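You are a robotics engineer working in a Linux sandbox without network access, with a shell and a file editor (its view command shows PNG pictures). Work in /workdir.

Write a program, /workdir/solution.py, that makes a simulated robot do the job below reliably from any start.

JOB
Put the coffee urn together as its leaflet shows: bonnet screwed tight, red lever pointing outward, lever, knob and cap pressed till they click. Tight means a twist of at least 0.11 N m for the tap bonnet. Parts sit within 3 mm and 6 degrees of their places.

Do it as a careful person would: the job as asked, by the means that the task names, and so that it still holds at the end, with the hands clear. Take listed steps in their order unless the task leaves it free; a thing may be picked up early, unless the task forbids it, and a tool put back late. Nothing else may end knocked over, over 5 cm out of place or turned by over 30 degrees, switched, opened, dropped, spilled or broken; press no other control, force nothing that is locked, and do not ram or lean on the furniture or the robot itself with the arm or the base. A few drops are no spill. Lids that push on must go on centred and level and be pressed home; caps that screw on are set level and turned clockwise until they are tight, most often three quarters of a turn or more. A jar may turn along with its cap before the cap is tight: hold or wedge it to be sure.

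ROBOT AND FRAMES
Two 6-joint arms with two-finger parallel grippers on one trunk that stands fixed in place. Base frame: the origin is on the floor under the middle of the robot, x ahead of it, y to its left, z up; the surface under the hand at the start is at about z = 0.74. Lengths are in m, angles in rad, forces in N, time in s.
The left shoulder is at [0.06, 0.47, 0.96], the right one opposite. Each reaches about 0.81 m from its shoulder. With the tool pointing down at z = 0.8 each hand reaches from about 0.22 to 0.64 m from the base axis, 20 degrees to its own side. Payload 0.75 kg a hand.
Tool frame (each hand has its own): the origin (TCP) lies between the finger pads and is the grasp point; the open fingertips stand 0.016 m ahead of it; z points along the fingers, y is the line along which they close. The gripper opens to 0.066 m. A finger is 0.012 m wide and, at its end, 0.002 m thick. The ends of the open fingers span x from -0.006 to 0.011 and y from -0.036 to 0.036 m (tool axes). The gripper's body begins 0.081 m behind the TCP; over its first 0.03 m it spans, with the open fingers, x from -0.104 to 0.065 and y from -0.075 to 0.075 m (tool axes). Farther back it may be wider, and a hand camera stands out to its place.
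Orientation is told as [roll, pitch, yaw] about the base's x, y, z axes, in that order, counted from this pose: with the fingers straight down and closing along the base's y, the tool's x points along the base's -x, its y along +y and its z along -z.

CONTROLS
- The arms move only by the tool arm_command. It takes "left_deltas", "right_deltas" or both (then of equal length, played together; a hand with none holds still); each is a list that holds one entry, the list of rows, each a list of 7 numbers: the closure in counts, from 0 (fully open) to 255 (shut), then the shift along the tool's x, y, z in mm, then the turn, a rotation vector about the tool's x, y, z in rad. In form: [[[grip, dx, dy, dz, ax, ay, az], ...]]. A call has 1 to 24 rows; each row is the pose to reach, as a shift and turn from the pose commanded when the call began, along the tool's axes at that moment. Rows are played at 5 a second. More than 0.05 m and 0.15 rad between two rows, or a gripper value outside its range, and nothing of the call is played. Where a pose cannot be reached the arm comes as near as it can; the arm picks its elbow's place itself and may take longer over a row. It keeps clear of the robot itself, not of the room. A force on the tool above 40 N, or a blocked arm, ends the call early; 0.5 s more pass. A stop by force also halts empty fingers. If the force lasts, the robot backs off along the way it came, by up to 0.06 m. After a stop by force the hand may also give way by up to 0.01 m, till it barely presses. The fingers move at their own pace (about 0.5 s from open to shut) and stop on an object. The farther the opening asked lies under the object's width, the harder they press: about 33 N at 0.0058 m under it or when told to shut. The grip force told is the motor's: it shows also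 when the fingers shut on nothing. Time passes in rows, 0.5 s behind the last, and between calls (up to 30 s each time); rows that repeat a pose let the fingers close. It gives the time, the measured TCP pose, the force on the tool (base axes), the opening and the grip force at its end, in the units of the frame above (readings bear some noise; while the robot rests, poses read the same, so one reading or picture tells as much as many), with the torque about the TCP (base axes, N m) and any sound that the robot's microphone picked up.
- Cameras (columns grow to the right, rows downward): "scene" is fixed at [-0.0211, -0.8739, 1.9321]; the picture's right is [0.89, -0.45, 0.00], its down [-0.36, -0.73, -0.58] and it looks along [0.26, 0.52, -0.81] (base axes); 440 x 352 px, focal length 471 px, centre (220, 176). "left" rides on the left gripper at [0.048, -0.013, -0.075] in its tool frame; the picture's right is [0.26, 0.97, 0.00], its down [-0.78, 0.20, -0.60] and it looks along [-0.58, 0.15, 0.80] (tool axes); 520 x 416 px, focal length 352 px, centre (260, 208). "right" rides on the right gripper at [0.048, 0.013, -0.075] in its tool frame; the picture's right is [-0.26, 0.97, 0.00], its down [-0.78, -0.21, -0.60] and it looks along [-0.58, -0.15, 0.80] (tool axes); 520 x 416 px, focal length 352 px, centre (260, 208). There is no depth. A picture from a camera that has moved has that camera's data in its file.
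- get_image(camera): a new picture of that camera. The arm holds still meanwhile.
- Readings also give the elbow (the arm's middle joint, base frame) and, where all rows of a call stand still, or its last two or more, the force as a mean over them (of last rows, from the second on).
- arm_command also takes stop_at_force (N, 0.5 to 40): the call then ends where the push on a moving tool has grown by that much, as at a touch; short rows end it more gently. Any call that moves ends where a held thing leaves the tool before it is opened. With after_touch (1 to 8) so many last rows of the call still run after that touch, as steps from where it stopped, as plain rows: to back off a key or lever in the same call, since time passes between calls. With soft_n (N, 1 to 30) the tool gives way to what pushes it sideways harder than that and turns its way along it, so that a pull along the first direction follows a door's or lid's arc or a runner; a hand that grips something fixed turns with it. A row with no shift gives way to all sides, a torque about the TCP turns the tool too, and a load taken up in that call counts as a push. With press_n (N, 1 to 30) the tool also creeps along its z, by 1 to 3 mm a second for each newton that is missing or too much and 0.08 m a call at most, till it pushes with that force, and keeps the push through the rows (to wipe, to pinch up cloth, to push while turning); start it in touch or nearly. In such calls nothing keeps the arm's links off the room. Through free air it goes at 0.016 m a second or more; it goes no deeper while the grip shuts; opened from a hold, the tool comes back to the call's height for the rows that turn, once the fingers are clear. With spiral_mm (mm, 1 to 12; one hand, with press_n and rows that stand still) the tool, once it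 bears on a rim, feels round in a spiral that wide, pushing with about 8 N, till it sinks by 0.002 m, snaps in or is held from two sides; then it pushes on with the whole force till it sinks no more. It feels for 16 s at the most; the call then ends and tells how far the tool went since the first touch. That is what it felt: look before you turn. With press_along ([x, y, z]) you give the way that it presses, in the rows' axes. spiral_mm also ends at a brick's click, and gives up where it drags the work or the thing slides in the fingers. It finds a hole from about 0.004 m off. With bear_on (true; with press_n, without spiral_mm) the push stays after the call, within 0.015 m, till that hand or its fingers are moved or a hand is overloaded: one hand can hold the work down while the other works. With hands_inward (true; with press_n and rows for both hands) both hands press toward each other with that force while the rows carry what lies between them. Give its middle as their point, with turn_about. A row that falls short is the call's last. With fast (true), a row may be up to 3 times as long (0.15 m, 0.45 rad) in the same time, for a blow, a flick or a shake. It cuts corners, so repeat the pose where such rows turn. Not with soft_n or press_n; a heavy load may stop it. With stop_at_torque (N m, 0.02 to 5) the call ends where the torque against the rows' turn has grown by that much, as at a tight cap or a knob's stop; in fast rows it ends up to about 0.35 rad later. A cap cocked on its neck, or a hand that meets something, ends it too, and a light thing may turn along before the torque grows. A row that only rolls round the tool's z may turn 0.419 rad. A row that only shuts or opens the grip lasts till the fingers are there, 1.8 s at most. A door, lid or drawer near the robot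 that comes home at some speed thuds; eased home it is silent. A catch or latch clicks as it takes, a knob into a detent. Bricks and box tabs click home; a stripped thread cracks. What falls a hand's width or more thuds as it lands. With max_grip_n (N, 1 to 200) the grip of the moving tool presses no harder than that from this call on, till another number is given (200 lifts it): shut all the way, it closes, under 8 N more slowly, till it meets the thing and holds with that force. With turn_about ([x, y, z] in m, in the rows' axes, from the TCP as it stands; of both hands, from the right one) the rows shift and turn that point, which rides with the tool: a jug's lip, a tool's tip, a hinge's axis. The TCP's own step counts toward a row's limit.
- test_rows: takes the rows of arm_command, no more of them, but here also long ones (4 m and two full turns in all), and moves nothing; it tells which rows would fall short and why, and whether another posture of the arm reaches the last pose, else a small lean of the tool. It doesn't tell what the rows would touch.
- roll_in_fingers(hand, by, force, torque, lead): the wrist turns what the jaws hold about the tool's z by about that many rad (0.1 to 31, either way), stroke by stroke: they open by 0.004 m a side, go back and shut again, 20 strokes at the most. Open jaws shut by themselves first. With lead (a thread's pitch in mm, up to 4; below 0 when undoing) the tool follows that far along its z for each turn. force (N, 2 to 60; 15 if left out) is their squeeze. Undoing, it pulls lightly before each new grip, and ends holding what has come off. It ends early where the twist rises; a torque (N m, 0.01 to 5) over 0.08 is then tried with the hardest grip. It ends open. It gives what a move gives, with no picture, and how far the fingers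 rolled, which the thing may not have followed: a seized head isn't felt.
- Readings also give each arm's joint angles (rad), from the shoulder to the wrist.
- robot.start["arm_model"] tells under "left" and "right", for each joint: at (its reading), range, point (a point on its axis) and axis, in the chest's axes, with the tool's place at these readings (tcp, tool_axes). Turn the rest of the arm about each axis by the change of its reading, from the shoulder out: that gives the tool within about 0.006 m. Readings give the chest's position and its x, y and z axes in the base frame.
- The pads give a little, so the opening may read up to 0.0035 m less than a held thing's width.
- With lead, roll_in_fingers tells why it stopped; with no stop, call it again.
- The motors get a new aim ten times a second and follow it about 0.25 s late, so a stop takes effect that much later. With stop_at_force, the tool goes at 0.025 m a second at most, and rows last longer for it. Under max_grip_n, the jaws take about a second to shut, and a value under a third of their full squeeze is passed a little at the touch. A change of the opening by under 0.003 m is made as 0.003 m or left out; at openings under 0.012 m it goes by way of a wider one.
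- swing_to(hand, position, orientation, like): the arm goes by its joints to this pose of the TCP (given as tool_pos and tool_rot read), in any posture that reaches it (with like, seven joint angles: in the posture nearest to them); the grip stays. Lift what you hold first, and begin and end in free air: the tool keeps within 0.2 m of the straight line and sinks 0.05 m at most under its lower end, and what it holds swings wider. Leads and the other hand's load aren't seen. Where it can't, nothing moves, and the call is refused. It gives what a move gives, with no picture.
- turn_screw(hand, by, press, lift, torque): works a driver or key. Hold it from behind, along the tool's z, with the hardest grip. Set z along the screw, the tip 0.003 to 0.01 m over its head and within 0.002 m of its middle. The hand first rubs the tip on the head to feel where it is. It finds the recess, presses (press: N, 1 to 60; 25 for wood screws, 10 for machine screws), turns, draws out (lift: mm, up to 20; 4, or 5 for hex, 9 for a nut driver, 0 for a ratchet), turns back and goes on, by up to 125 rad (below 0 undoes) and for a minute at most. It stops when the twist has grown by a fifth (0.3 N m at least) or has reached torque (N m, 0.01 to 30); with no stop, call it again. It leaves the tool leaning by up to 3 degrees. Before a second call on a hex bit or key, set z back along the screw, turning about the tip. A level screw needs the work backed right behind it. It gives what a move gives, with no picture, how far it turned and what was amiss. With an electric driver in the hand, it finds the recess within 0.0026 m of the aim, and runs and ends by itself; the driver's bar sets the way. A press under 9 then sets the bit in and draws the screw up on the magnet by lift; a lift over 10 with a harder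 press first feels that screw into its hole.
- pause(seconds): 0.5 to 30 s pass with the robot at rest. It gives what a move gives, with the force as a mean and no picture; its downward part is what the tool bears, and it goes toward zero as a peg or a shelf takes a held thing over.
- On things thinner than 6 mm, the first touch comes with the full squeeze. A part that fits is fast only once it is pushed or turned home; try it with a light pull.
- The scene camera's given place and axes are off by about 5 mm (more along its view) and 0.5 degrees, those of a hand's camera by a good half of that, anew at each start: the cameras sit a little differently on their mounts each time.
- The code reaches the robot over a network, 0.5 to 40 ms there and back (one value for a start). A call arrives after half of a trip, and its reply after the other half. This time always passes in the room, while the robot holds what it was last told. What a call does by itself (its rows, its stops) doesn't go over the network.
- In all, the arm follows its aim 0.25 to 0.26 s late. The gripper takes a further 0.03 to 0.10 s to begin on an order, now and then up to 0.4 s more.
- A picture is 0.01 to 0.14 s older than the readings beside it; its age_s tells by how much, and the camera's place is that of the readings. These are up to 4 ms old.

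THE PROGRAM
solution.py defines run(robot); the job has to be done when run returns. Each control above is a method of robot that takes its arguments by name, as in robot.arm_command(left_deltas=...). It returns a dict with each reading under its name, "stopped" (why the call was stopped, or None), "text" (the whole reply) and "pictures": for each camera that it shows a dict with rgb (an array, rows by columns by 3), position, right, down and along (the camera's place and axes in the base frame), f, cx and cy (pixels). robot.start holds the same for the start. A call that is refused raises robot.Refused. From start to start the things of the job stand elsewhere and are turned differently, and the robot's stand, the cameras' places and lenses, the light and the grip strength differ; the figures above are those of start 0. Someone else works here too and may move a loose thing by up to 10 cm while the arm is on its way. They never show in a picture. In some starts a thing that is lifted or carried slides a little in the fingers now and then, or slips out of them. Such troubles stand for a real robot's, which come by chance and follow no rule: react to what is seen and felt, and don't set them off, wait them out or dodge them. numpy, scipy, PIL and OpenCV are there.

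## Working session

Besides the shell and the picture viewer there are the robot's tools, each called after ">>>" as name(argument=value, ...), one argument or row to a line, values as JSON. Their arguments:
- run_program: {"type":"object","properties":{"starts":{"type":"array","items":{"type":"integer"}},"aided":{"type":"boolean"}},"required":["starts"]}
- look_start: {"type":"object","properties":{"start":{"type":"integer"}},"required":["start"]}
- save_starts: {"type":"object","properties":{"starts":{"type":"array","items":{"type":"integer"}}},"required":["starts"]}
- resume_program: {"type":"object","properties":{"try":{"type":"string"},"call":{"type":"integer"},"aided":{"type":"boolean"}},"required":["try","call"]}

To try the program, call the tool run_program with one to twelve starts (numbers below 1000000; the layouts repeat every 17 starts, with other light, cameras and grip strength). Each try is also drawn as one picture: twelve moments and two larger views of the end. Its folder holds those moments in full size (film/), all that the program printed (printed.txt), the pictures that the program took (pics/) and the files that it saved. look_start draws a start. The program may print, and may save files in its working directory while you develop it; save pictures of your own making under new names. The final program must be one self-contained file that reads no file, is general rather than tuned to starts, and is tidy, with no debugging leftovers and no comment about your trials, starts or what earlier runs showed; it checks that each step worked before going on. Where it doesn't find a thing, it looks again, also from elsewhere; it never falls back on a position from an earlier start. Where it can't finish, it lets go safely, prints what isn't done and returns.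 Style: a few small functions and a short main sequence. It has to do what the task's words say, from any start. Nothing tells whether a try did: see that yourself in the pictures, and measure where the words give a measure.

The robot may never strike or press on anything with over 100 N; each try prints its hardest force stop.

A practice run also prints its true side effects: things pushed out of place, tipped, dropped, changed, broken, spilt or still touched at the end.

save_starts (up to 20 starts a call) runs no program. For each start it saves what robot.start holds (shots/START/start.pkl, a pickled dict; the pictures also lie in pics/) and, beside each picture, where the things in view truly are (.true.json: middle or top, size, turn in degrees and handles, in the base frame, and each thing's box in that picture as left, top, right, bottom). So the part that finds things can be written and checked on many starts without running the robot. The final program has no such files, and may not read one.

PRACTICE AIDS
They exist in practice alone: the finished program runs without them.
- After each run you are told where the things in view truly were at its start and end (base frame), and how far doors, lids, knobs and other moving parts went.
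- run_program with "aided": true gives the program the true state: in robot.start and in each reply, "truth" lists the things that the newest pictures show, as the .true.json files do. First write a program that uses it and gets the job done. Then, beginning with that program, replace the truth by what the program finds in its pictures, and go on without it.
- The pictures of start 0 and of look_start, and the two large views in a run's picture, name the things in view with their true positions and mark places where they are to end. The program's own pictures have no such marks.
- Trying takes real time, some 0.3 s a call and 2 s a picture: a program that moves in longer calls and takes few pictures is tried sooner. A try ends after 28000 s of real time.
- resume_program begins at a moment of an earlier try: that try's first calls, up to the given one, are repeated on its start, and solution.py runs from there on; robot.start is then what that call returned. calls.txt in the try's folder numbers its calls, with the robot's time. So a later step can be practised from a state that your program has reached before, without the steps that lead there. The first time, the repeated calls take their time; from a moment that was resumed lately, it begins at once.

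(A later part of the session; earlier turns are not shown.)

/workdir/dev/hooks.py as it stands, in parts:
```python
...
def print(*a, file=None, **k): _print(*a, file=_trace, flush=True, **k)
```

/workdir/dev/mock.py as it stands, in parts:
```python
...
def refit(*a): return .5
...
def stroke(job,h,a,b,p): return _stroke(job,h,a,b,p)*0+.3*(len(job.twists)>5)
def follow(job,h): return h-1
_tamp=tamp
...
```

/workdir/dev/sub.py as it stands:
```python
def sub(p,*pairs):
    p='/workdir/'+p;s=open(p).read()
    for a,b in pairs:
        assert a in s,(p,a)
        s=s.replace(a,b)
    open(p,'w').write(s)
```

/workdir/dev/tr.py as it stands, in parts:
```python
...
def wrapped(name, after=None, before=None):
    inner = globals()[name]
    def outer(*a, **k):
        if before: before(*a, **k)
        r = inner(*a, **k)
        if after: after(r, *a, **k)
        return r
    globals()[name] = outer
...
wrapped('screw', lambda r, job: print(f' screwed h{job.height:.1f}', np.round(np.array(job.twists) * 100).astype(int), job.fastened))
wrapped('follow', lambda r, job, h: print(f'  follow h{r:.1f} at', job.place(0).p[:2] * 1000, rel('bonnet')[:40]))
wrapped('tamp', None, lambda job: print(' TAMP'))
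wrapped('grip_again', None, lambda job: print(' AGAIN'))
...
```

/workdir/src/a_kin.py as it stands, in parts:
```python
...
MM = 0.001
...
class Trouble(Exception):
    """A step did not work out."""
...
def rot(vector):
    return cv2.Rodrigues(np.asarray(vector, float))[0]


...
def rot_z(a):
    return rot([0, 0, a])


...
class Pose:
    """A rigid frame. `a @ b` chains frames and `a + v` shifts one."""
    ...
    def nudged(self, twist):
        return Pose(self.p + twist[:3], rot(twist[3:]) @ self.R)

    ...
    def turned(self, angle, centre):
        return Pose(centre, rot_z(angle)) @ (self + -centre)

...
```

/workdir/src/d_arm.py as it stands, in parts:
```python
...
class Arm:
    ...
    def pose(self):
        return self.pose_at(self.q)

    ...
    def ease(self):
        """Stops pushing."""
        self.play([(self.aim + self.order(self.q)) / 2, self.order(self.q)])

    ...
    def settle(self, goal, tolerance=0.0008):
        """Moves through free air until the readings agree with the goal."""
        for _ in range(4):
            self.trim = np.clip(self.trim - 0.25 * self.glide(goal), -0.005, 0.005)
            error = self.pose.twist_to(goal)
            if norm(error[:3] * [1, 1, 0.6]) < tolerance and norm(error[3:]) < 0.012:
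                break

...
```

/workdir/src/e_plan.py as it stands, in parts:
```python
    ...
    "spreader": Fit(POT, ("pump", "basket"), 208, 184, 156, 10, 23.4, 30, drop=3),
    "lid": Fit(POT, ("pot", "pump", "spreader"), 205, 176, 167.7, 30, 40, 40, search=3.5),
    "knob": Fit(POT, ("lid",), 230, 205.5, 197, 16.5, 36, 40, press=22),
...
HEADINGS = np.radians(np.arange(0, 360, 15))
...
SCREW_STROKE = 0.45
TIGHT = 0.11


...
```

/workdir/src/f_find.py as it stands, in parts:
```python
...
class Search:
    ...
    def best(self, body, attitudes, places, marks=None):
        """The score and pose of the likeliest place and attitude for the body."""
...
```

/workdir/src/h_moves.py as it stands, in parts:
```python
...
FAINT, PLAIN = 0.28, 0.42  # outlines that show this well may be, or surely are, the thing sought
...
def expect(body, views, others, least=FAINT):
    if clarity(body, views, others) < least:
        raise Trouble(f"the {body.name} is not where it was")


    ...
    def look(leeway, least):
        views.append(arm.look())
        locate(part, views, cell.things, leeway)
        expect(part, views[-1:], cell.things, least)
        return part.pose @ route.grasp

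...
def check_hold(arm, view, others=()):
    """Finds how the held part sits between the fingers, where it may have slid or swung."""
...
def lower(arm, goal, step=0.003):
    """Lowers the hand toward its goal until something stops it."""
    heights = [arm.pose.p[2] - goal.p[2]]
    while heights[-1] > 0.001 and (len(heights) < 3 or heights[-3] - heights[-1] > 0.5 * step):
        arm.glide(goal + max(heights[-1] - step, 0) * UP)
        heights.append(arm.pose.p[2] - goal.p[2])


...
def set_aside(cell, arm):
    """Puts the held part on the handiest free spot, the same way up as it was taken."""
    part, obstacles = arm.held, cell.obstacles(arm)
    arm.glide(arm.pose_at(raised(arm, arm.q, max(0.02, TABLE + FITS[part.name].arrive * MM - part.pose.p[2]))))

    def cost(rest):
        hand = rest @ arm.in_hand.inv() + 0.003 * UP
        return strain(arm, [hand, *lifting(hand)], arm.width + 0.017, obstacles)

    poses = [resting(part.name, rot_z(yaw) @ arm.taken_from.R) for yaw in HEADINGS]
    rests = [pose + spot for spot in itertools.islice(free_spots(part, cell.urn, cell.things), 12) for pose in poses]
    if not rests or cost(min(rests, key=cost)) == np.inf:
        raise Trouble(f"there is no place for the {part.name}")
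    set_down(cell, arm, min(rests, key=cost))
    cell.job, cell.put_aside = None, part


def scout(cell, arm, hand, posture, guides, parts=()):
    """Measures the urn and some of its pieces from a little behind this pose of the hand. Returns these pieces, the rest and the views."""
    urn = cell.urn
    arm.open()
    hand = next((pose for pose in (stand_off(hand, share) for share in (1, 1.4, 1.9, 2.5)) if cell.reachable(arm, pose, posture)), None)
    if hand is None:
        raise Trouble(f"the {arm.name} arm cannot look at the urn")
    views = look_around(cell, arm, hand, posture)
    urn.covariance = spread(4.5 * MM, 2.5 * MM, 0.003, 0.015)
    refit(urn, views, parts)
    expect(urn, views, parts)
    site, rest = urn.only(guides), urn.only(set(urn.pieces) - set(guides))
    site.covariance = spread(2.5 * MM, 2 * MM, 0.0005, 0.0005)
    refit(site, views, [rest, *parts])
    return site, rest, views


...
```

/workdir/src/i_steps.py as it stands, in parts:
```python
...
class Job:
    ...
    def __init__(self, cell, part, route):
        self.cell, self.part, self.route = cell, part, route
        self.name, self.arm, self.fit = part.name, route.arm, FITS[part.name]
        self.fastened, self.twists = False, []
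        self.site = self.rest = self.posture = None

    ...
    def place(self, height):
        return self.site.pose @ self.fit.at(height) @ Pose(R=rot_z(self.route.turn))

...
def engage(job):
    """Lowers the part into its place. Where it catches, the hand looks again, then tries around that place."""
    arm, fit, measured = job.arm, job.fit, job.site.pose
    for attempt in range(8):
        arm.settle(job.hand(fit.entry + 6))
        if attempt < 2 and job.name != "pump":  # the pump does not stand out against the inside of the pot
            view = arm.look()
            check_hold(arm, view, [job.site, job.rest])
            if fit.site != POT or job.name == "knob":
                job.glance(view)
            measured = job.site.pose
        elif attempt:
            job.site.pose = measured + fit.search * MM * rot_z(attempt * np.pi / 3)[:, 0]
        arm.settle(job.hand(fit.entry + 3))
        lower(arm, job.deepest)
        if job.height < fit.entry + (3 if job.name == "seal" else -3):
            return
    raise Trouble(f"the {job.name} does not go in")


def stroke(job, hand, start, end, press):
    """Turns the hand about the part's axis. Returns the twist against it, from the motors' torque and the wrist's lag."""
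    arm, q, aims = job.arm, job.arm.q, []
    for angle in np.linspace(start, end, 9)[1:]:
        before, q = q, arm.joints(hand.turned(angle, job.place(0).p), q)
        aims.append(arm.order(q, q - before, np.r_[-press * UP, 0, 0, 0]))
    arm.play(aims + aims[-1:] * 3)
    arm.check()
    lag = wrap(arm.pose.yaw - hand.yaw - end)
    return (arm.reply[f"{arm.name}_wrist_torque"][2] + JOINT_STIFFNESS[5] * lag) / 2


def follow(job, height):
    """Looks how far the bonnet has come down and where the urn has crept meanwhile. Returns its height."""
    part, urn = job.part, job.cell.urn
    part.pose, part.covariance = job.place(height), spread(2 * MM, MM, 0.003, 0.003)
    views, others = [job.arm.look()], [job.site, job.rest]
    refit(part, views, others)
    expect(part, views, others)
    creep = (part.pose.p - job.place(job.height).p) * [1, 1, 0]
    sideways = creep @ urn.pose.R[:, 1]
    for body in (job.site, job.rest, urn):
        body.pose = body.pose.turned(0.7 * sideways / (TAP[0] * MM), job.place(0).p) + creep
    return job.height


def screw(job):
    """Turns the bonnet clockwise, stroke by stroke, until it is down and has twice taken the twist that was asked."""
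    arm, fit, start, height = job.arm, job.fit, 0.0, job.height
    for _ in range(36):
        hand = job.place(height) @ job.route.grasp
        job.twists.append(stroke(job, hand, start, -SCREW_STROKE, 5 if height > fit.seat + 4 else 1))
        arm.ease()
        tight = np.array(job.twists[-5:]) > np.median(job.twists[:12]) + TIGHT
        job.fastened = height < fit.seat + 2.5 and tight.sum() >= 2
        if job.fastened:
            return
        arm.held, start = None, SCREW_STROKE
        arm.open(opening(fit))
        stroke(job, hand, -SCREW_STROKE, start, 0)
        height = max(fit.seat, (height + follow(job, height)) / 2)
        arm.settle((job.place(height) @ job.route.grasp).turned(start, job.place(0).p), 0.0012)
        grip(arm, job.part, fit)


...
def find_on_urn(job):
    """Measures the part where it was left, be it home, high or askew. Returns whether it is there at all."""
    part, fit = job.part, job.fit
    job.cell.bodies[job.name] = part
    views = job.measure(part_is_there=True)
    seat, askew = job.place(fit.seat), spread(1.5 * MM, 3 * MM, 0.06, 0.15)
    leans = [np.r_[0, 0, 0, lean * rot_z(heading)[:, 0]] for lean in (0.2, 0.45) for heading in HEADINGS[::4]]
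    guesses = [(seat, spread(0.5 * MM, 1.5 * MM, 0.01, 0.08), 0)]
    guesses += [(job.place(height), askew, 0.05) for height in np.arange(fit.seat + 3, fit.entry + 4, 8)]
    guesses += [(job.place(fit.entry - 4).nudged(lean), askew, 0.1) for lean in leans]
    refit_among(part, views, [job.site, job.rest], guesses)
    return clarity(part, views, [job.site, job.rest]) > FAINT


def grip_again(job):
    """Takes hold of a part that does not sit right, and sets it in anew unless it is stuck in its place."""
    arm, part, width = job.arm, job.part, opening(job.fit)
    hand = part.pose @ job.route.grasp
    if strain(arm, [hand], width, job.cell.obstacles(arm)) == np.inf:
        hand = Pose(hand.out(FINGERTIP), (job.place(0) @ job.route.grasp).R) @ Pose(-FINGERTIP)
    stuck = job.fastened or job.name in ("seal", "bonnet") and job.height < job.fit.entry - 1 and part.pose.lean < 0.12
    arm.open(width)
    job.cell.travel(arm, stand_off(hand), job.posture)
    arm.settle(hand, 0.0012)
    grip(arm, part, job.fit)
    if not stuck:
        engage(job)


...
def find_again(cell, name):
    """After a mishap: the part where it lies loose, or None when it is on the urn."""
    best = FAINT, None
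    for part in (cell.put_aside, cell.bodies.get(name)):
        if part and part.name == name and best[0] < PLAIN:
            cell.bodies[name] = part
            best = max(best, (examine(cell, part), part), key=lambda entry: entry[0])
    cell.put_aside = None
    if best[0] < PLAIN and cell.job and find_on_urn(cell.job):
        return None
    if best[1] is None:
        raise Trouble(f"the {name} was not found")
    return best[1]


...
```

```bash
cd /workdir/runs; for d in 022_* 020_*; do echo -n "$d "; grep "follow bonnet" $d/trace.txt | sed 's/.* q//' | cut -c1-4 | sort | awk '{a[NR]=$1} END{print a[1],a[2],a[3],a[int(NR/2)],a[NR]}'; done; grep -h "INSPECT bonnet" 022_*/trace.txt 020_*/trace.txt | cut -c1-140 | grep -v "False" ; cd ../dev; grep "fit.* v6[02] find_on_urn" ../runs/022_start75/trace.txt | cut -c1-120 | head -20
```

```text
022_start68 0.48 0.49 0.49 0.50 0.53
022_start69 0.46 0.47 0.48 0.50 0.54
022_start71 0.44 0.44 0.45 0.46 0.49
022_start72 0.46 0.47 0.48 0.50 0.54
022_start73 0.44 0.45 0.45 0.46 0.49
022_start74 0.45 0.48 0.48 0.50 0.55
022_start75 0.20 0.22 0.29 0.29 0.40
022_start77 0.50 0.51 0.51 0.53 0.57
020_start49 0.44 0.46 0.46 0.48 0.57
020_start51 0.44 0.45 0.46 0.48 0.51
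020_start52 0.45 0.46 0.46 0.47 0.49
020_start59 0.47 0.48 0.48 0.51 0.54
 INSPECT bonnet True 0.31 d[-0.1 -0.1  0.9] lean 0.4 yaw -0 fast True TRUE v64 d[-0.3 -0.9  0.2] tilt 0 yaw -40 urn [521.0 -56.0] -95.0 0
 INSPECT bonnet True 0.07 d[0.0 0.2 0.1] lean 0.3 yaw -0 fast True TRUE v66 d[-1.0 -0.4  0.2] tilt 0 yaw 128 urn [568.0 -57.0] -92.0 0
 INSPECT bonnet True 0.16 d[ 0.1 -0.4 -0.3] lean 0.2 yaw -0 fast True TRUE v62 d[-0.1 -0.2  0.2] tilt 0 yaw 160 urn [535.0 -86.0] -74.0 0
 INSPECT bonnet True 0.13 d[-0.0  0.0 -0.4] lean 0.6 yaw -0 fast True TRUE v64 d[-0.6  1.5  0.2] tilt 0 yaw -76 urn [534.0  40.0] -93.0 0
 INSPECT bonnet True 0.23 d[-0.1  0.0 -0.7] lean 0.4 yaw -0 fast True TRUE v62 d[-1.0 -0.4  0.2] tilt 0 yaw -100 urn [560.0  20.0] -92.0 0
 INSPECT bonnet True 0.09 d[ 0.1 -0.2 -0.2] lean 0.2 yaw 0 fast True TRUE v70 d[-1.5 -0.6  0.2] tilt 0 yaw -95 urn [522.0 -85.0] -93.0 0
 INSPECT bonnet True 0.13 d[-0.1  0.1 -0.3] lean 0.4 yaw -0 fast True TRUE v82 d[-1.2 -1.1  0.2] tilt 0 yaw 27 urn [535.0  -2.0] -103.0 0
 INSPECT bonnet True 0.09 d[-0.1 -0.2  0.2] lean 0.5 yaw 0 fast True TRUE v73 d[-0.8  1.1  0.2] tilt 0 yaw -167 urn [576.0   4.0] -99.0 0
 INSPECT bonnet True 0.27 d[ 0.1 -0.5 -0.6] lean 0.8 yaw 0 fast True TRUE v65 d[-1.3 -1.0  0.2] tilt 0 yaw -35 urn [521.0 -55.0] -95.0 0
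 INSPECT bonnet True 0.08 d[-0.2 -0.1 -0.0] lean 0.5 yaw 0 fast True TRUE v63 d[-0.5 -0.5  0.2] tilt 0 yaw 125 urn [569.0 -56.0] -93.0 0
 INSPECT bonnet True 0.19 d[-0.2  0.0 -0.5] lean 0.8 yaw -0 fast True TRUE v174 d[-1.7  0.2  0.2] tilt 0 yaw 87 urn [514.0  40.0] -112.0 0
  fit138 v60 find_on_urn* bonnet q0.34 d [ 0.8  1.3  2.6 -0.3  0.5  0.1]
  fit139 v60 find_on_urn* bonnet q0.46 d [ 0.8  1.3 -3.0 -3.0  6.7  0.1]
  fit140 v60 find_on_urn* bonnet q0.43 d [  0.2   1.4 -10.1  -2.2   6.4  -0.1]
  fit141 v60 find_on_urn* bonnet q0.21 d [ 2.4  2.1 -3.4  0.9  0.7 -0.0]
  fit142 v60 find_on_urn* bonnet q0.17 d [-0.6  1.0 -5.3  0.1 -0.8  0.0]
  fit143 v60 find_on_urn* bonnet q0.13 d [ 1.1  1.6 -1.4  0.3  0.2  0.0]
  fit144 v60 find_on_urn* bonnet q0.11 d [ 0.5 -0.3 -0.2  2.8  0.7 -0.1]
  fit145 v60 find_on_urn* bonnet q0.14 d [ 0.2 -0.2 -2.5 -0.7 -0.3 -0.3]
  fit146 v60 find_on_urn* bonnet q0.12 d [ 1.1  0.6 -0.3 -0.9 -0.7  0.6]
  fit147 v60 find_on_urn* bonnet q0.08 d [ 1.3  1.3 -3.9 -0.3 -0.9  1.0]
  fit148 v60 find_on_urn* bonnet q0.09 d [ 2.0  0.7  0.4 -0.5  0.0 -0.1]
  fit149 v60 find_on_urn* bonnet q0.12 d [-1.3  1.9 -2.2 -0.2 -0.7  0.3]
  fit150 v60 find_on_urn* bonnet q0.12 d [ 1.6  1.2  1.2 -1.3 -0.7 -1.9]
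  fit151 v60 find_on_urn* bonnet q0.11 d [ 1.4  2.0  1.1 -0.2 -0.3 -0.8]
  fit152 v60 find_on_urn* bonnet q0.08 d [ 0.1  0.6  1.3 -0.3 -1.2 -1.2]
  fit153 v60 find_on_urn* bonnet q0.10 d [-0.7  2.6 -2.1 -1.3  0.7  2.1]
  fit154 v60 find_on_urn* bonnet q0.11 d [ 0.5  2.7  0.6 -0.2  0.4 -1.1]
  fit155 v60 find_on_urn* bonnet q0.13 d [-0.3  0.1  0.3 -0.4 -0.9  0.3]
  fit156 v60 find_on_urn* bonnet q0.10 d [-1.7  1.4 -2.0 -0.6  2.3  2.0]
  fit159 v62 find_on_urn* bonnet q0.31 d [ 0.8  1.3  2.8 -0.2  0.6 -0.0]
```

```bash
cd /workdir/dev; cat > /tmp/p5.py <<'E'
from sub import sub
sub('src/e_plan.py',("205, 176, 167.7, 30","205, 176, 166.5, 30"),
("TIGHT = 0.11\n","TIGHT = 0.11  # N m\n"))
sub('src/h_moves.py',("for share in (1, 1.4, 1.9, 2.5))","for share in (1, 1.4, 1.9, 2.5, 0))"))
sub('src/i_steps.py',
("        self.fastened, self.twists = False, []\n","        self.engaged, self.fastened, self.twists = False, False, []\n"),
("""        if job.height < fit.entry + (3 if job.name == "seal" else -3):
            return
""","""        job.engaged = job.height < fit.entry + (3 if job.name == "seal" else -3)
        if job.engaged:
            return
"""),
('''def stroke(job, hand''','''def set_on_thread(job):
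    """Makes sure that the bonnet rests level on its thread, and not on the plunger's collar just above it."""
    arm, thread = job.arm, job.fit.seat + job.fit.drop
    for _ in range(7):
        if job.height < thread + 3.5 and job.part.pose.lean < 0.08:
            return
        arm.settle(job.hand(thread + 10))
        check_hold(arm, arm.look(), [job.site, job.rest])
        arm.settle(job.hand(thread + 7))
        lower(arm, job.deepest)
    raise Trouble("the bonnet does not get down to its thread")


def stroke(job, hand'''),
('''def follow(job, height):
    """Looks how far the bonnet has come down and where the urn has crept meanwhile. Returns its height."""
''','''def follow(job, height):
    """Looks how far the bonnet has come down and where the urn has crept meanwhile. Returns whether the bonnet stands straight."""
'''),
('''    views, others = [job.arm.look()], [job.site, job.rest]
    refit(part, views, others)
    expect(part, views, others)
''','''    if refit(part, [job.arm.look()], [job.site, job.rest]) < 0.36:
        return False
'''),
('''job.place(0).p) + creep
    return job.height
''','''job.place(0).p) + creep
    return True
'''),
('''    """Turns the bonnet clockwise, stroke by stroke, until it is down and has twice taken the twist that was asked."""
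    arm, fit, start, height = job.arm, job.fit, 0.0, job.height
    for _ in range(36):
        hand = job.place(height) @ job.route.grasp
        job.twists.append(stroke(job, hand, start, -SCREW_STROKE, 5 if height > fit.seat + 4 else 1))
        arm.ease()
        tight = np.array(job.twists[-5:]) > np.median(job.twists[:12]) + TIGHT
        job.fastened = height < fit.seat + 2.5 and tight.sum() >= 2
        if job.fastened:
''','''    """Turns the bonnet clockwise, stroke by stroke, until it is down and twice takes well over the twist that was asked."""
    set_on_thread(job)
    arm, fit, start, height, blocked = job.arm, job.fit, 0.0, job.height, []
    hand = job.hand(height)
    for _ in range(36):
        job.twists.append(stroke(job, hand, start, -SCREW_STROKE, 5 if height > fit.seat + 4 else 1))
        fingers_slid = arm.width / MM < fit.width - 2
        blocked.append(fingers_slid or job.twists[-1] > np.median(job.twists[:20]) + 1.4 * TIGHT)
        job.fastened = height < fit.seat + 2.5 and sum(blocked[-5:]) >= 2
        arm.ease()
        if job.fastened:
'''),
('''        height = max(fit.seat, (height + follow(job, height)) / 2)
        arm.settle((job.place(height) @ job.route.grasp).turned(start, job.place(0).p), 0.0012)
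''','''        if not follow(job, height):
            return
        height = max(fit.seat, (height + job.height) / 2)
        hand = job.place(height) @ job.route.grasp
        arm.settle(hand.turned(start, job.place(0).p), 0.0012)
'''),
('''    leans = [np.r_[0, 0, 0, lean * rot_z(heading)[:, 0]] for lean in (0.2, 0.45) for heading in HEADINGS[::4]]
''','''    cocked = [(fit.seat + 2, 0.2), (fit.entry - 4, 0.2), (fit.entry - 4, 0.45)]
'''),
('''    guesses += [(job.place(fit.entry - 4).nudged(lean), askew, 0.1) for lean in leans]
''','''    guesses += [(job.place(height) @ Pose(R=rot(lean * rot_z(heading)[:, 0])), askew, 0.1) for height, lean in cocked for heading in HEADINGS[::4]]
'''),
('''    stuck = job.fastened or job.name in ("seal", "bonnet") and job.height < job.fit.entry - 1 and part.pose.lean < 0.12
''','''    entered = job.height < job.fit.entry - 1
    stuck = job.fastened or entered and (job.name == "bonnet" or job.name == "seal" and part.pose.lean < 0.12)
'''),
('''    best = FAINT, None
    for part in (cell.put_aside, cell.bodies.get(name)):
''','''    best, parts, job = (FAINT, None), (cell.put_aside, cell.bodies.get(name)), cell.job
    if job and job.engaged and find_on_urn(job):
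        return None
    cell.put_aside = None
    for part in parts:
'''),
('''    cell.put_aside = None
    if best[0] < PLAIN and cell.job and find_on_urn(cell.job):
''','''    if best[0] < PLAIN and job and not job.engaged and find_on_urn(job):
'''))
sub('dev/tr.py',("print(f'  follow h{r:.1f} at'","print(f'  follow {r} h{job.height:.1f} at'"),
("wrapped('tamp'","wrapped('set_on_thread', lambda r, job: print(f' on thread h{job.height:.1f}'))\nwrapped('tamp'"))
sub('dev/mock.py',("def follow(job,h): return h-1","def follow(job,h): job.part.pose=job.place(h-2);return True"))
E
PYTHONPATH=.:$PYTHONPATH python3 /tmp/p5.py; ./mk.sh hooks tr; sed -n '/^def find_again/,/^def fit_part/p' ../src/i_steps.py
```

```text
1947 solution.py
def find_again(cell, name):
    """After a mishap: the part where it lies loose, or None when it is on the urn."""
    best, parts, job = (FAINT, None), (cell.put_aside, cell.bodies.get(name)), cell.job
    if job and job.engaged and find_on_urn(job):
        return None
    cell.put_aside = None
    for part in parts:
        if part and part.name == name and best[0] < PLAIN:
            cell.bodies[name] = part
            best = max(best, (examine(cell, part), part), key=lambda entry: entry[0])
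    if best[0] < PLAIN and job and not job.engaged and find_on_urn(job):
        return None
    if best[1] is None:
        raise Trouble(f"the {name} was not found")
    return best[1]


def fit_part(cell, name, again):
```

```bash
cd /workdir/dev; python3 mock.py 24 2>&1 | tail -5
```

```text
7 plu:r10 spr:r20 bon:r20 lev:r10 [r17 e1.1] sea:r40 [l26 e1.2] tub:r10 cap:r20 [r26 e1.2] [l26 e1.2] pum:r40 bas:r40 spr:l40 lid:l40 kno:l40 [l52 e1.0] [122] [250, 99] 18s
```

>>> run_program(
  starts=[70,76,78,79,80,81,82,83,84,88,92,94],
  aided=true,
)

```text
start 70: the program ran to its end; ended at 1346 s after 888 calls; force stops 0; side effects: none; picture: runs/023_start70/film.png
truly, at the start (base frame, m): coffee urn middle [0.417, -0.031, 0.827], turned -98.0 degrees; pump tube middle [0.266, -0.442, 0.817], turned 39.0 degrees; grounds basket middle [0.45, -0.32, 0.768], turned -90.0 degrees; water spreader middle [0.333, 0.241, 0.761], turned -85.0 degrees; urn lid middle [0.48, 0.323, 0.763], turned -85.0 degrees; tap plunger middle [0.196, -0.442, 0.773], turned 166.0 degrees; tap spring middle [0.523, -0.557, 0.748], turned 158.0 degrees; gauge seal middle [0.303, -0.324, 0.757], turned 87.0 degrees; gauge tube middle [0.405, -0.45, 0.805], turned -90.0 degrees; sight knob middle [0.343, 0.4, 0.758], turned -13.0 degrees; tap bonnet middle [0.452, -0.536, 0.757], turned -164.0 degrees; tap lever middle [0.261, -0.287, 0.754], turned -90.0 degrees; gauge cap middle [0.367, -0.306, 0.752], turned -51.0 degrees; parts tray middle [0.37, -0.365, 0.755], turned -90.0 degrees; parts tray middle [0.419, 0.302, 0.746], turned -85.0 degrees
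truly, at the end (base frame, m): coffee urn middle [0.413, -0.034, 0.827], turned -96.0 degrees; pump tube middle [0.442, -0.011, 0.851], turned -17.0 degrees; water spreader middle [0.441, -0.01, 0.905], turned 6.0 degrees; urn lid middle [0.442, -0.01, 0.927], turned -41.0 degrees; gauge seal middle [0.429, -0.134, 0.8], turned -120.0 degrees; gauge tube middle [0.429, -0.134, 0.847], turned -4.0 degrees; sight knob middle [0.442, -0.01, 0.952], turned 52.0 degrees; tap bonnet middle [0.311, 0.003, 0.821], turned 134.0 degrees; tap lever middle [0.295, 0.005, 0.849], turned -95.0 degrees; gauge cap middle [0.429, -0.134, 0.904], turned 15.0 degrees; parts tray middle [0.37, -0.365, 0.755], turned -90.0 degrees; parts tray middle [0.419, 0.302, 0.746], turned -85.0 degrees
The urn is assembled. | END t1339/1346 04:48:11

start 76: the program ran to its end; ended at 1957 s after 1166 calls; force stops 1, the hardest at 81 N; side effects: none; picture: runs/023_start76/film.png
truly, at the start (base frame, m): coffee urn middle [0.502, 0.02, 0.827], turned -108.0 degrees; pump tube middle [0.558, -0.5, 0.813], turned -57.0 degrees; grounds basket middle [0.5, -0.27, 0.768], turned -90.0 degrees; water spreader middle [0.39, 0.286, 0.761], turned -72.0 degrees; urn lid middle [0.515, 0.397, 0.763], turned -72.0 degrees; tap plunger middle [0.312, -0.197, 0.777], turned -152.0 degrees; tap spring middle [0.451, -0.438, 0.752], turned -63.0 degrees; gauge seal middle [0.614, -0.397, 0.749], turned 106.0 degrees; gauge tube middle [0.455, -0.4, 0.805], turned -90.0 degrees; sight knob middle [0.36, 0.389, 0.758], turned -173.0 degrees; tap bonnet middle [0.304, -0.354, 0.761], turned 70.0 degrees; tap lever middle [0.311, -0.237, 0.754], turned -90.0 degrees; gauge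 cap middle [0.383, -0.285, 0.752], turned -165.0 degrees; parts tray middle [0.461, 0.364, 0.746], turned -72.0 degrees; parts tray middle [0.42, -0.315, 0.755], turned -90.0 degrees
truly, at the end (base frame, m): coffee urn middle [0.496, 0.015, 0.827], turned -103.0 degrees; water spreader middle [0.527, 0.033, 0.905], turned 12.0 degrees; urn lid middle [0.526, 0.035, 0.927], turned -28.0 degrees; gauge seal middle [0.499, -0.086, 0.8], turned 54.0 degrees; gauge tube middle [0.5, -0.086, 0.847], turned -41.0 degrees; sight knob middle [0.526, 0.035, 0.952], turned -103.0 degrees; tap bonnet middle [0.399, 0.064, 0.821], turned -43.0 degrees; tap lever middle [0.392, 0.079, 0.849], turned -156.0 degrees; gauge cap middle [0.5, -0.086, 0.904], turned 112.0 degrees; parts tray middle [0.419, -0.315, 0.755], turned -90.0 degrees; parts tray middle [0.461, 0.364, 0.746], turned -72.0 degrees
spring: the spring slipped out of the fingers | pump: the pump slipped out of the fingers | The urn is assembled. | END t1951/1957 05:00:04

start 78: the program ran to its end; ended at 1366 s after 894 calls; force stops 0; side effects: none; picture: runs/023_start78/film.png
truly, at the start (base frame, m): coffee urn middle [0.486, -0.009, 0.827], turned -92.0 degrees; pump tube middle [0.293, -0.365, 0.817], turned 151.0 degrees; grounds basket middle [0.45, -0.32, 0.768], turned -90.0 degrees; water spreader middle [0.307, 0.261, 0.762], turned 104.0 degrees; urn lid middle [0.48, 0.342, 0.763], turned -83.0 degrees; tap plunger middle [0.318, -0.276, 0.777], turned -45.0 degrees; tap spring middle [0.318, -0.432, 0.752], turned -124.0 degrees; gauge seal middle [0.344, -0.541, 0.753], turned -130.0 degrees; gauge tube middle [0.405, -0.45, 0.805], turned -90.0 degrees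; sight knob middle [0.338, 0.372, 0.758], turned -132.0 degrees; tap bonnet middle [0.251, -0.526, 0.757], turned 152.0 degrees; tap lever middle [0.257, -0.264, 0.752], turned 20.0 degrees; gauge cap middle [0.48, -0.528, 0.748], turned -114.0 degrees; parts tray middle [0.37, -0.365, 0.755], turned -90.0 degrees; parts tray middle [0.42, 0.32, 0.746], turned -83.0 degrees
truly, at the end (base frame, m): coffee urn middle [0.483, -0.01, 0.827], turned -92.0 degrees; pump tube middle [0.511, 0.015, 0.851], turned 79.0 degrees; water spreader middle [0.51, 0.015, 0.905], turned -6.0 degrees; urn lid middle [0.51, 0.015, 0.927], turned -25.0 degrees; gauge seal middle [0.507, -0.109, 0.8], turned -131.0 degrees; gauge tube middle [0.507, -0.109, 0.847], turned -38.0 degrees; sight knob middle [0.51, 0.015, 0.952], turned 97.0 degrees; tap bonnet middle [0.379, 0.019, 0.821], turned -81.0 degrees; tap lever middle [0.363, 0.021, 0.849], turned -94.0 degrees; gauge cap middle [0.507, -0.109, 0.904], turned -114.0 degrees; parts tray middle [0.369, -0.365, 0.755], turned -90.0 degrees; parts tray middle [0.42, 0.32, 0.746], turned -83.0 degrees
The urn is assembled. | END t1360/1366 04:48:10

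start 79: the program ran to its end; ended at 1674 s after 1054 calls; force stops 0; side effects: none; picture: runs/023_start79/film.png
truly, at the start (base frame, m): coffee urn middle [0.496, 0.014, 0.827], turned -107.0 degrees; pump tube middle [0.57, -0.385, 0.817], turned -90.0 degrees; grounds basket middle [0.55, -0.27, 0.768], turned -90.0 degrees; water spreader middle [0.365, 0.327, 0.762], turned 178.0 degrees; urn lid middle [0.566, 0.377, 0.763], turned -89.0 degrees; tap plunger middle [0.645, -0.229, 0.773], turned 57.0 degrees; tap spring middle [0.397, -0.364, 0.752], turned 60.0 degrees; gauge seal middle [0.444, -0.419, 0.757], turned 153.0 degrees; gauge tube middle [0.505, -0.4, 0.805], turned -90.0 degrees; sight knob middle [0.424, 0.459, 0.758], turned -156.0 degrees; tap bonnet middle [0.528, -0.486, 0.757], turned 80.0 degrees; tap lever middle [0.351, -0.221, 0.752], turned 79.0 degrees; gauge cap middle [0.422, -0.281, 0.752], turned -127.0 degrees; parts tray middle [0.47, -0.315, 0.755], turned -90.0 degrees; parts tray middle [0.504, 0.362, 0.746], turned -89.0 degrees
truly, at the end (base frame, m): coffee urn middle [0.491, 0.01, 0.827], turned -104.0 degrees; pump tube middle [0.524, 0.029, 0.851], turned 6.0 degrees; water spreader middle [0.523, 0.029, 0.905], turned 52.0 degrees; urn lid middle [0.523, 0.029, 0.927], turned -171.0 degrees; gauge seal middle [0.493, -0.091, 0.8], turned 142.0 degrees; gauge tube middle [0.493, -0.091, 0.847], turned -42.0 degrees; sight knob middle [0.523, 0.029, 0.952], turned 57.0 degrees; tap bonnet middle [0.395, 0.062, 0.821], turned 18.0 degrees; tap lever middle [0.379, 0.066, 0.849], turned -106.0 degrees; gauge cap middle [0.493, -0.091, 0.904], turned -58.0 degrees; parts tray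 middle [0.47, -0.316, 0.755], turned -90.0 degrees; parts tray middle [0.504, 0.362, 0.746], turned -89.0 degrees
lever: the lever has shifted in the fingers | The urn is assembled. | END t1668/1674 04:55:25

start 80: the program ran to its end; ended at 2099 s after 1186 calls; force stops 0; side effects: none; picture: runs/023_start80/film.png
truly, at the start (base frame, m): coffee urn middle [0.547, 0.093, 0.827], turned -89.0 degrees; pump tube middle [0.554, -0.34, 0.817], turned -73.0 degrees; grounds basket middle [0.5, -0.22, 0.768], turned -90.0 degrees; water spreader middle [0.295, 0.35, 0.762], turned 25.0 degrees; urn lid middle [0.494, 0.423, 0.763], turned -80.0 degrees; tap plunger middle [0.39, -0.185, 0.777], turned -90.0 degrees; tap spring middle [0.303, -0.308, 0.752], turned 45.0 degrees; gauge seal middle [0.596, -0.277, 0.753], turned 52.0 degrees; gauge tube middle [0.455, -0.35, 0.805], turned -90.0 degrees; sight knob middle [0.269, 0.517, 0.756], turned 117.0 degrees; tap bonnet middle [0.294, -0.374, 0.761], turned 111.0 degrees; tap lever middle [0.311, -0.187, 0.754], turned -90.0 degrees; gauge cap middle [0.475, -0.385, 0.752], turned 156.0 degrees; parts tray middle [0.42, -0.265, 0.755], turned -90.0 degrees; parts tray middle [0.435, 0.397, 0.746], turned -80.0 degrees
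truly, at the end (base frame, m): coffee urn middle [0.547, 0.092, 0.827], turned -89.0 degrees; water spreader middle [0.573, 0.118, 0.905], turned -83.0 degrees; urn lid middle [0.573, 0.119, 0.927], turned 176.0 degrees; gauge seal middle [0.577, -0.005, 0.8], turned 159.0 degrees; gauge tube middle [0.576, -0.005, 0.847], turned 33.0 degrees; sight knob middle [0.573, 0.119, 0.952], turned -175.0 degrees; tap bonnet middle [0.442, 0.115, 0.821], turned -88.0 degrees; tap lever middle [0.425, 0.116, 0.849], turned -92.0 degrees; gauge cap middle [0.576, -0.005, 0.904], turned 159.0 degrees; parts tray middle [0.435, 0.397, 0.746], turned -80.0 degrees; parts tray middle [0.418, -0.267, 0.755], turned -90.0 degrees
spring: the spring is not where it was | knob: the knob is not where it was | knob: the knob is not where it was | knob: the knob is not where it was | The urn is assembled. | END t2094/2099 05:01:01

start 81: the program ran to its end; ended at 1653 s after 1025 calls; force stops 0; side effects: none; picture: runs/023_start81/film.png
truly, at the start (base frame, m): coffee urn middle [0.556, 0.036, 0.827], turned -89.0 degrees; pump tube middle [0.648, -0.453, 0.813], turned -124.0 degrees; grounds basket middle [0.537, -0.251, 0.768], turned -89.0 degrees; water spreader middle [0.362, 0.357, 0.762], turned 168.0 degrees; urn lid middle [0.589, 0.384, 0.764], turned 8.0 degrees; tap plunger middle [0.298, -0.222, 0.773], turned 107.0 degrees; gauge seal middle [0.465, -0.372, 0.757], turned 146.0 degrees; gauge tube middle [0.505, -0.35, 0.805], turned -90.0 degrees; sight knob middle [0.371, 0.476, 0.758], turned 11.0 degrees; tap bonnet middle [0.433, -0.281, 0.761], turned 172.0 degrees; tap lever middle [0.33, -0.154, 0.754], turned -88.0 degrees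; gauge cap middle [0.405, -0.451, 0.748], turned 175.0 degrees; parts tray middle [0.47, -0.265, 0.755], turned -90.0 degrees
truly, at the end (base frame, m): coffee urn middle [0.553, 0.035, 0.827], turned -84.0 degrees; water spreader middle [0.576, 0.063, 0.905], turned -117.0 degrees; urn lid middle [0.576, 0.063, 0.927], turned 23.0 degrees; gauge seal middle [0.589, -0.06, 0.801], turned -108.0 degrees; gauge tube middle [0.589, -0.061, 0.847], turned -143.0 degrees; sight knob middle [0.576, 0.063, 0.952], turned -62.0 degrees; tap bonnet middle [0.445, 0.05, 0.821], turned -96.0 degrees; tap lever middle [0.429, 0.049, 0.849], turned -87.0 degrees; gauge cap middle [0.589, -0.061, 0.905], turned 99.0 degrees; parts tray middle [0.508, 0.381, 0.746], turned -94.0 degrees; parts tray middle [0.469, -0.265, 0.755], turned -90.0 degrees
seal: the seal is not where it was | The urn is assembled. | END t1647/1653 04:53:34

start 82: the program ran to its end; ended at 1497 s after 984 calls; force stops 0; side effects: none; picture: runs/023_start82/film.png
truly, at the start (base frame, m): coffee urn middle [0.511, -0.061, 0.827], turned -107.0 degrees; grounds basket middle [0.5, -0.32, 0.768], turned -90.0 degrees; water spreader middle [0.288, 0.275, 0.762], turned -39.0 degrees; urn lid middle [0.482, 0.28, 0.763], turned -90.0 degrees; tap plunger middle [0.36, -0.263, 0.777], turned -24.0 degrees; tap spring middle [0.572, -0.403, 0.752], turned 31.0 degrees; gauge seal middle [0.381, -0.481, 0.757], turned 10.0 degrees; sight knob middle [0.34, 0.413, 0.756], turned -69.0 degrees; tap bonnet middle [0.324, -0.467, 0.761], turned 85.0 degrees; tap lever middle [0.291, -0.239, 0.754], turned 139.0 degrees; gauge cap middle [0.271, -0.455, 0.752], turned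 162.0 degrees; parts tray middle [0.42, 0.265, 0.746], turned -90.0 degrees; parts tray middle [0.42, -0.365, 0.755], turned -90.0 degrees
truly, at the end (base frame, m): coffee urn middle [0.509, -0.061, 0.827], turned -107.0 degrees; water spreader middle [0.541, -0.044, 0.905], turned 55.0 degrees; urn lid middle [0.541, -0.043, 0.927], turned -17.0 degrees; gauge seal middle [0.507, -0.163, 0.8], turned 4.0 degrees; gauge tube middle [0.507, -0.163, 0.847], turned -14.0 degrees; sight knob middle [0.541, -0.043, 0.952], turned -12.0 degrees; tap bonnet middle [0.415, -0.006, 0.821], turned -165.0 degrees; tap lever middle [0.4, -0.002, 0.849], turned -106.0 degrees; gauge cap middle [0.507, -0.163, 0.904], turned 166.0 degrees; parts tray middle [0.42, -0.365, 0.755], turned -90.0 degrees; parts tray middle [0.42, 0.265, 0.746], turned -90.0 degrees
The urn is assembled. | END t1490/1497 04:51:28

start 83: the program ran to its end; ended at 2601 s after 1073 calls; force stops 0; side effects: none; picture: runs/023_start83/film.png
truly, at the start (base frame, m): coffee urn middle [0.55, -0.011, 0.827], turned -104.0 degrees; pump tube middle [0.376, -0.341, 0.817], turned 72.0 degrees; grounds basket middle [0.55, -0.27, 0.768], turned -90.0 degrees; water spreader middle [0.394, 0.332, 0.762], turned 56.0 degrees; urn lid middle [0.576, 0.348, 0.763], turned -93.0 degrees; tap plunger middle [0.353, -0.214, 0.777], turned -97.0 degrees; tap spring middle [0.458, -0.427, 0.752], turned -1.0 degrees; gauge seal middle [0.425, -0.479, 0.749], turned 9.0 degrees; gauge tube middle [0.505, -0.4, 0.805], turned -90.0 degrees; sight knob middle [0.422, 0.453, 0.758], turned -126.0 degrees; tap bonnet middle [0.341, -0.415, 0.761], turned 114.0 degrees; tap lever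 middle [0.314, -0.181, 0.754], turned 4.0 degrees; gauge cap middle [0.492, -0.357, 0.752], turned 52.0 degrees; parts tray middle [0.513, 0.337, 0.746], turned -93.0 degrees; parts tray middle [0.47, -0.315, 0.755], turned -90.0 degrees
truly, at the end (base frame, m): coffee urn middle [0.545, -0.019, 0.827], turned -98.0 degrees; pump tube middle [0.376, -0.341, 0.817], turned 72.0 degrees; grounds basket middle [0.55, -0.27, 0.768], turned -90.0 degrees; water spreader middle [0.394, 0.332, 0.762], turned 56.0 degrees; urn lid middle [0.576, 0.348, 0.763], turned -93.0 degrees; gauge seal middle [0.425, -0.479, 0.749], turned 9.0 degrees; gauge tube middle [0.505, -0.4, 0.805], turned -90.0 degrees; sight knob middle [0.422, 0.453, 0.758], turned -126.0 degrees; tap bonnet middle [0.444, 0.021, 0.821], turned 95.0 degrees; tap lever middle [0.301, -0.055, 0.75], turned -178.0 degrees; gauge cap middle [0.492, -0.357, 0.752], turned 52.0 degrees; parts tray middle [0.47, -0.315, 0.755], turned -90.0 degrees; parts tray middle [0.513, 0.337, 0.746], turned -93.0 degrees
 lever: the lever is not where it was | lever: the lever cannot be brought into a good grip | lever: the fingers missed the lever | lever: the lever cannot be brought into a good grip | lever: the lever was not found | lever: the lever was not found | lever: the lever cannot be brought into a good grip | Not done: lever, seal, tube, cap, pump, basket, spreader, lid, knob. | END t2601/2596 05:17:28

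start 84: the program ran to its end; ended at 1488 s after 929 calls; force stops 0; side effects: none; picture: runs/023_start84/film.png
truly, at the start (base frame, m): coffee urn middle [0.53, -0.079, 0.827], turned -92.0 degrees; pump tube middle [0.524, -0.451, 0.817], turned 129.0 degrees; grounds basket middle [0.5, -0.32, 0.768], turned -90.0 degrees; water spreader middle [0.305, 0.262, 0.762], turned 15.0 degrees; urn lid middle [0.482, 0.28, 0.763], turned -90.0 degrees; tap plunger middle [0.248, -0.351, 0.773], turned -85.0 degrees; tap spring middle [0.386, -0.434, 0.752], turned -65.0 degrees; gauge seal middle [0.404, -0.394, 0.757], turned -36.0 degrees; gauge tube middle [0.455, -0.45, 0.805], turned -90.0 degrees; sight knob middle [0.371, 0.425, 0.754], turned 137.0 degrees; tap bonnet middle [0.391, -0.531, 0.757], turned 65.0 degrees; tap lever middle [0.311, -0.287, 0.754], turned -90.0 degrees; gauge cap middle [0.335, -0.354, 0.752], turned -1.0 degrees; parts tray middle [0.42, -0.365, 0.755], turned -90.0 degrees; parts tray middle [0.42, 0.265, 0.746], turned -90.0 degrees
truly, at the end (base frame, m): coffee urn middle [0.532, -0.079, 0.827], turned -89.0 degrees; urn lid middle [0.557, -0.051, 0.927], turned -92.0 degrees; gauge seal middle [0.561, -0.176, 0.8], turned 69.0 degrees; gauge tube middle [0.561, -0.175, 0.847], turned -18.0 degrees; sight knob middle [0.557, -0.051, 0.952], turned 136.0 degrees; tap bonnet middle [0.426, -0.055, 0.821], turned -12.0 degrees; tap lever middle [0.41, -0.056, 0.849], turned -87.0 degrees; gauge cap middle [0.561, -0.175, 0.904], turned -95.0 degrees; parts tray middle [0.42, -0.365, 0.755], turned -90.0 degrees; parts tray middle [0.42, 0.265, 0.746], turned -90.0 degrees
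seal: the seal slipped out of the fingers | The urn is assembled. | END t1480/1488 04:52:33

start 88: the program ran to its end; ended at 1584 s after 1035 calls; force stops 0; side effects: none; picture: runs/023_start88/film.png
truly, at the start (base frame, m): coffee urn middle [0.518, -0.118, 0.827], turned -72.0 degrees; pump tube middle [0.551, -0.486, 0.817], turned 40.0 degrees; grounds basket middle [0.5, -0.37, 0.768], turned -90.0 degrees; water spreader middle [0.36, 0.175, 0.761], turned -82.0 degrees; urn lid middle [0.503, 0.263, 0.763], turned -82.0 degrees; tap plunger middle [0.39, -0.335, 0.777], turned -90.0 degrees; tap spring middle [0.29, -0.446, 0.752], turned -101.0 degrees; gauge seal middle [0.367, -0.392, 0.757], turned 71.0 degrees; gauge tube middle [0.455, -0.5, 0.805], turned -90.0 degrees; sight knob middle [0.345, 0.28, 0.758], turned -87.0 degrees; tap bonnet middle [0.308, -0.587, 0.757], turned 134.0 degrees; tap lever middle [0.254, -0.32, 0.753], turned -80.0 degrees; gauge cap middle [0.389, -0.521, 0.752], turned 160.0 degrees; parts tray middle [0.42, -0.415, 0.755], turned -90.0 degrees; parts tray middle [0.444, 0.24, 0.746], turned -82.0 degrees
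truly, at the end (base frame, m): coffee urn middle [0.51, -0.122, 0.827], turned -75.0 degrees; water spreader middle [0.531, -0.089, 0.905], turned -109.0 degrees; urn lid middle [0.529, -0.089, 0.927], turned -120.0 degrees; gauge seal middle [0.561, -0.211, 0.8], turned -128.0 degrees; gauge tube middle [0.561, -0.211, 0.847], turned -11.0 degrees; sight knob middle [0.529, -0.089, 0.952], turned -59.0 degrees; tap bonnet middle [0.402, -0.124, 0.821], turned 98.0 degrees; tap lever middle [0.386, -0.129, 0.849], turned -72.0 degrees; gauge cap middle [0.561, -0.211, 0.904], turned 104.0 degrees; parts tray middle [0.42, -0.415, 0.755], turned -90.0 degrees; parts tray middle [0.444, 0.24, 0.746], turned -82.0 degrees
bonnet: the bonnet is not where it was | bonnet: the views disagree about a tray | The urn is assembled. | END t1576/1584 04:54:03

start 92: the program ran to its end; ended at 1418 s after 938 calls; force stops 0; side effects: none; picture: runs/023_start92/film.png
truly, at the start (base frame, m): coffee urn middle [0.531, -0.044, 0.827], turned -92.0 degrees; pump tube middle [0.349, -0.468, 0.817], turned -1.0 degrees; grounds basket middle [0.481, -0.314, 0.768], turned -4.0 degrees; water spreader middle [0.342, 0.245, 0.761], turned -96.0 degrees; urn lid middle [0.503, 0.294, 0.763], turned -96.0 degrees; tap plunger middle [0.246, -0.483, 0.773], turned -143.0 degrees; tap spring middle [0.428, -0.531, 0.748], turned -157.0 degrees; gauge seal middle [0.411, -0.455, 0.757], turned -177.0 degrees; gauge tube middle [0.455, -0.45, 0.805], turned -90.0 degrees; sight knob middle [0.328, 0.383, 0.758], turned 22.0 degrees; tap bonnet middle [0.561, -0.543, 0.757], turned -123.0 degrees; tap lever middle [0.251, -0.249, 0.753], turned 49.0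 degrees; gauge cap middle [0.286, -0.442, 0.752], turned 178.0 degrees; parts tray middle [0.439, 0.286, 0.746], turned -96.0 degrees; parts tray middle [0.42, -0.365, 0.755], turned -90.0 degrees
truly, at the end (base frame, m): coffee urn middle [0.523, -0.048, 0.827], turned -95.0 degrees; water spreader middle [0.552, -0.025, 0.905], turned -7.0 degrees; urn lid middle [0.551, -0.024, 0.927], turned -36.0 degrees; gauge seal middle [0.542, -0.148, 0.8], turned -42.0 degrees; gauge tube middle [0.542, -0.148, 0.847], turned 22.0 degrees; sight knob middle [0.551, -0.024, 0.952], turned 48.0 degrees; tap bonnet middle [0.421, -0.013, 0.821], turned -158.0 degrees; tap lever middle [0.404, -0.013, 0.849], turned -93.0 degrees; gauge cap middle [0.543, -0.148, 0.904], turned -49.0 degrees; parts tray middle [0.42, -0.365, 0.755], turned -90.0 degrees; parts tray middle [0.439, 0.286, 0.746], turned -96.0 degrees
The urn is assembled. | END t1410/1418 04:50:43

start 94: the program ran to its end; ended at 1338 s after 861 calls; force stops 0; side effects: none; picture: runs/023_start94/film.png
truly, at the start (base frame, m): coffee urn middle [0.508, -0.015, 0.827], turned -109.0 degrees; pump tube middle [0.587, -0.388, 0.817], turned -175.0 degrees; grounds basket middle [0.532, -0.284, 0.768], turned -176.0 degrees; water spreader middle [0.378, 0.263, 0.761], turned -90.0 degrees; urn lid middle [0.532, 0.33, 0.763], turned -90.0 degrees; tap plunger middle [0.44, -0.235, 0.777], turned -90.0 degrees; tap spring middle [0.356, -0.246, 0.752], turned -172.0 degrees; gauge seal middle [0.65, -0.327, 0.753], turned 151.0 degrees; gauge tube middle [0.505, -0.4, 0.805], turned -90.0 degrees; sight knob middle [0.421, 0.465, 0.754], turned -135.0 degrees; tap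 bonnet middle [0.434, -0.502, 0.757], turned 3.0 degrees; tap lever middle [0.294, -0.402, 0.748], turned -7.0 degrees; gauge cap middle [0.439, -0.358, 0.752], turned -60.0 degrees; parts tray middle [0.47, -0.315, 0.755], turned -90.0 degrees; parts tray middle [0.47, 0.315, 0.746], turned -90.0 degrees
truly, at the end (base frame, m): coffee urn middle [0.501, -0.022, 0.827], turned -102.0 degrees; water spreader middle [0.532, -0.001, 0.905], turned -6.0 degrees; urn lid middle [0.532, -0.001, 0.927], turned -39.0 degrees; gauge seal middle [0.506, -0.124, 0.8], turned -82.0 degrees; gauge tube middle [0.506, -0.124, 0.847], turned -37.0 degrees; sight knob middle [0.532, -0.001, 0.952], turned -73.0 degrees; tap bonnet middle [0.403, 0.026, 0.821], turned -82.0 degrees; tap lever middle [0.387, 0.029, 0.849], turned -102.0 degrees; gauge cap middle [0.506, -0.124, 0.904], turned -100.0 degrees; parts tray middle [0.47, 0.315, 0.746], turned -90.0 degrees; parts tray middle [0.469, -0.316, 0.755], turned -90.0 degrees
The urn is assembled. | END t1331/1338 04:47:44
```

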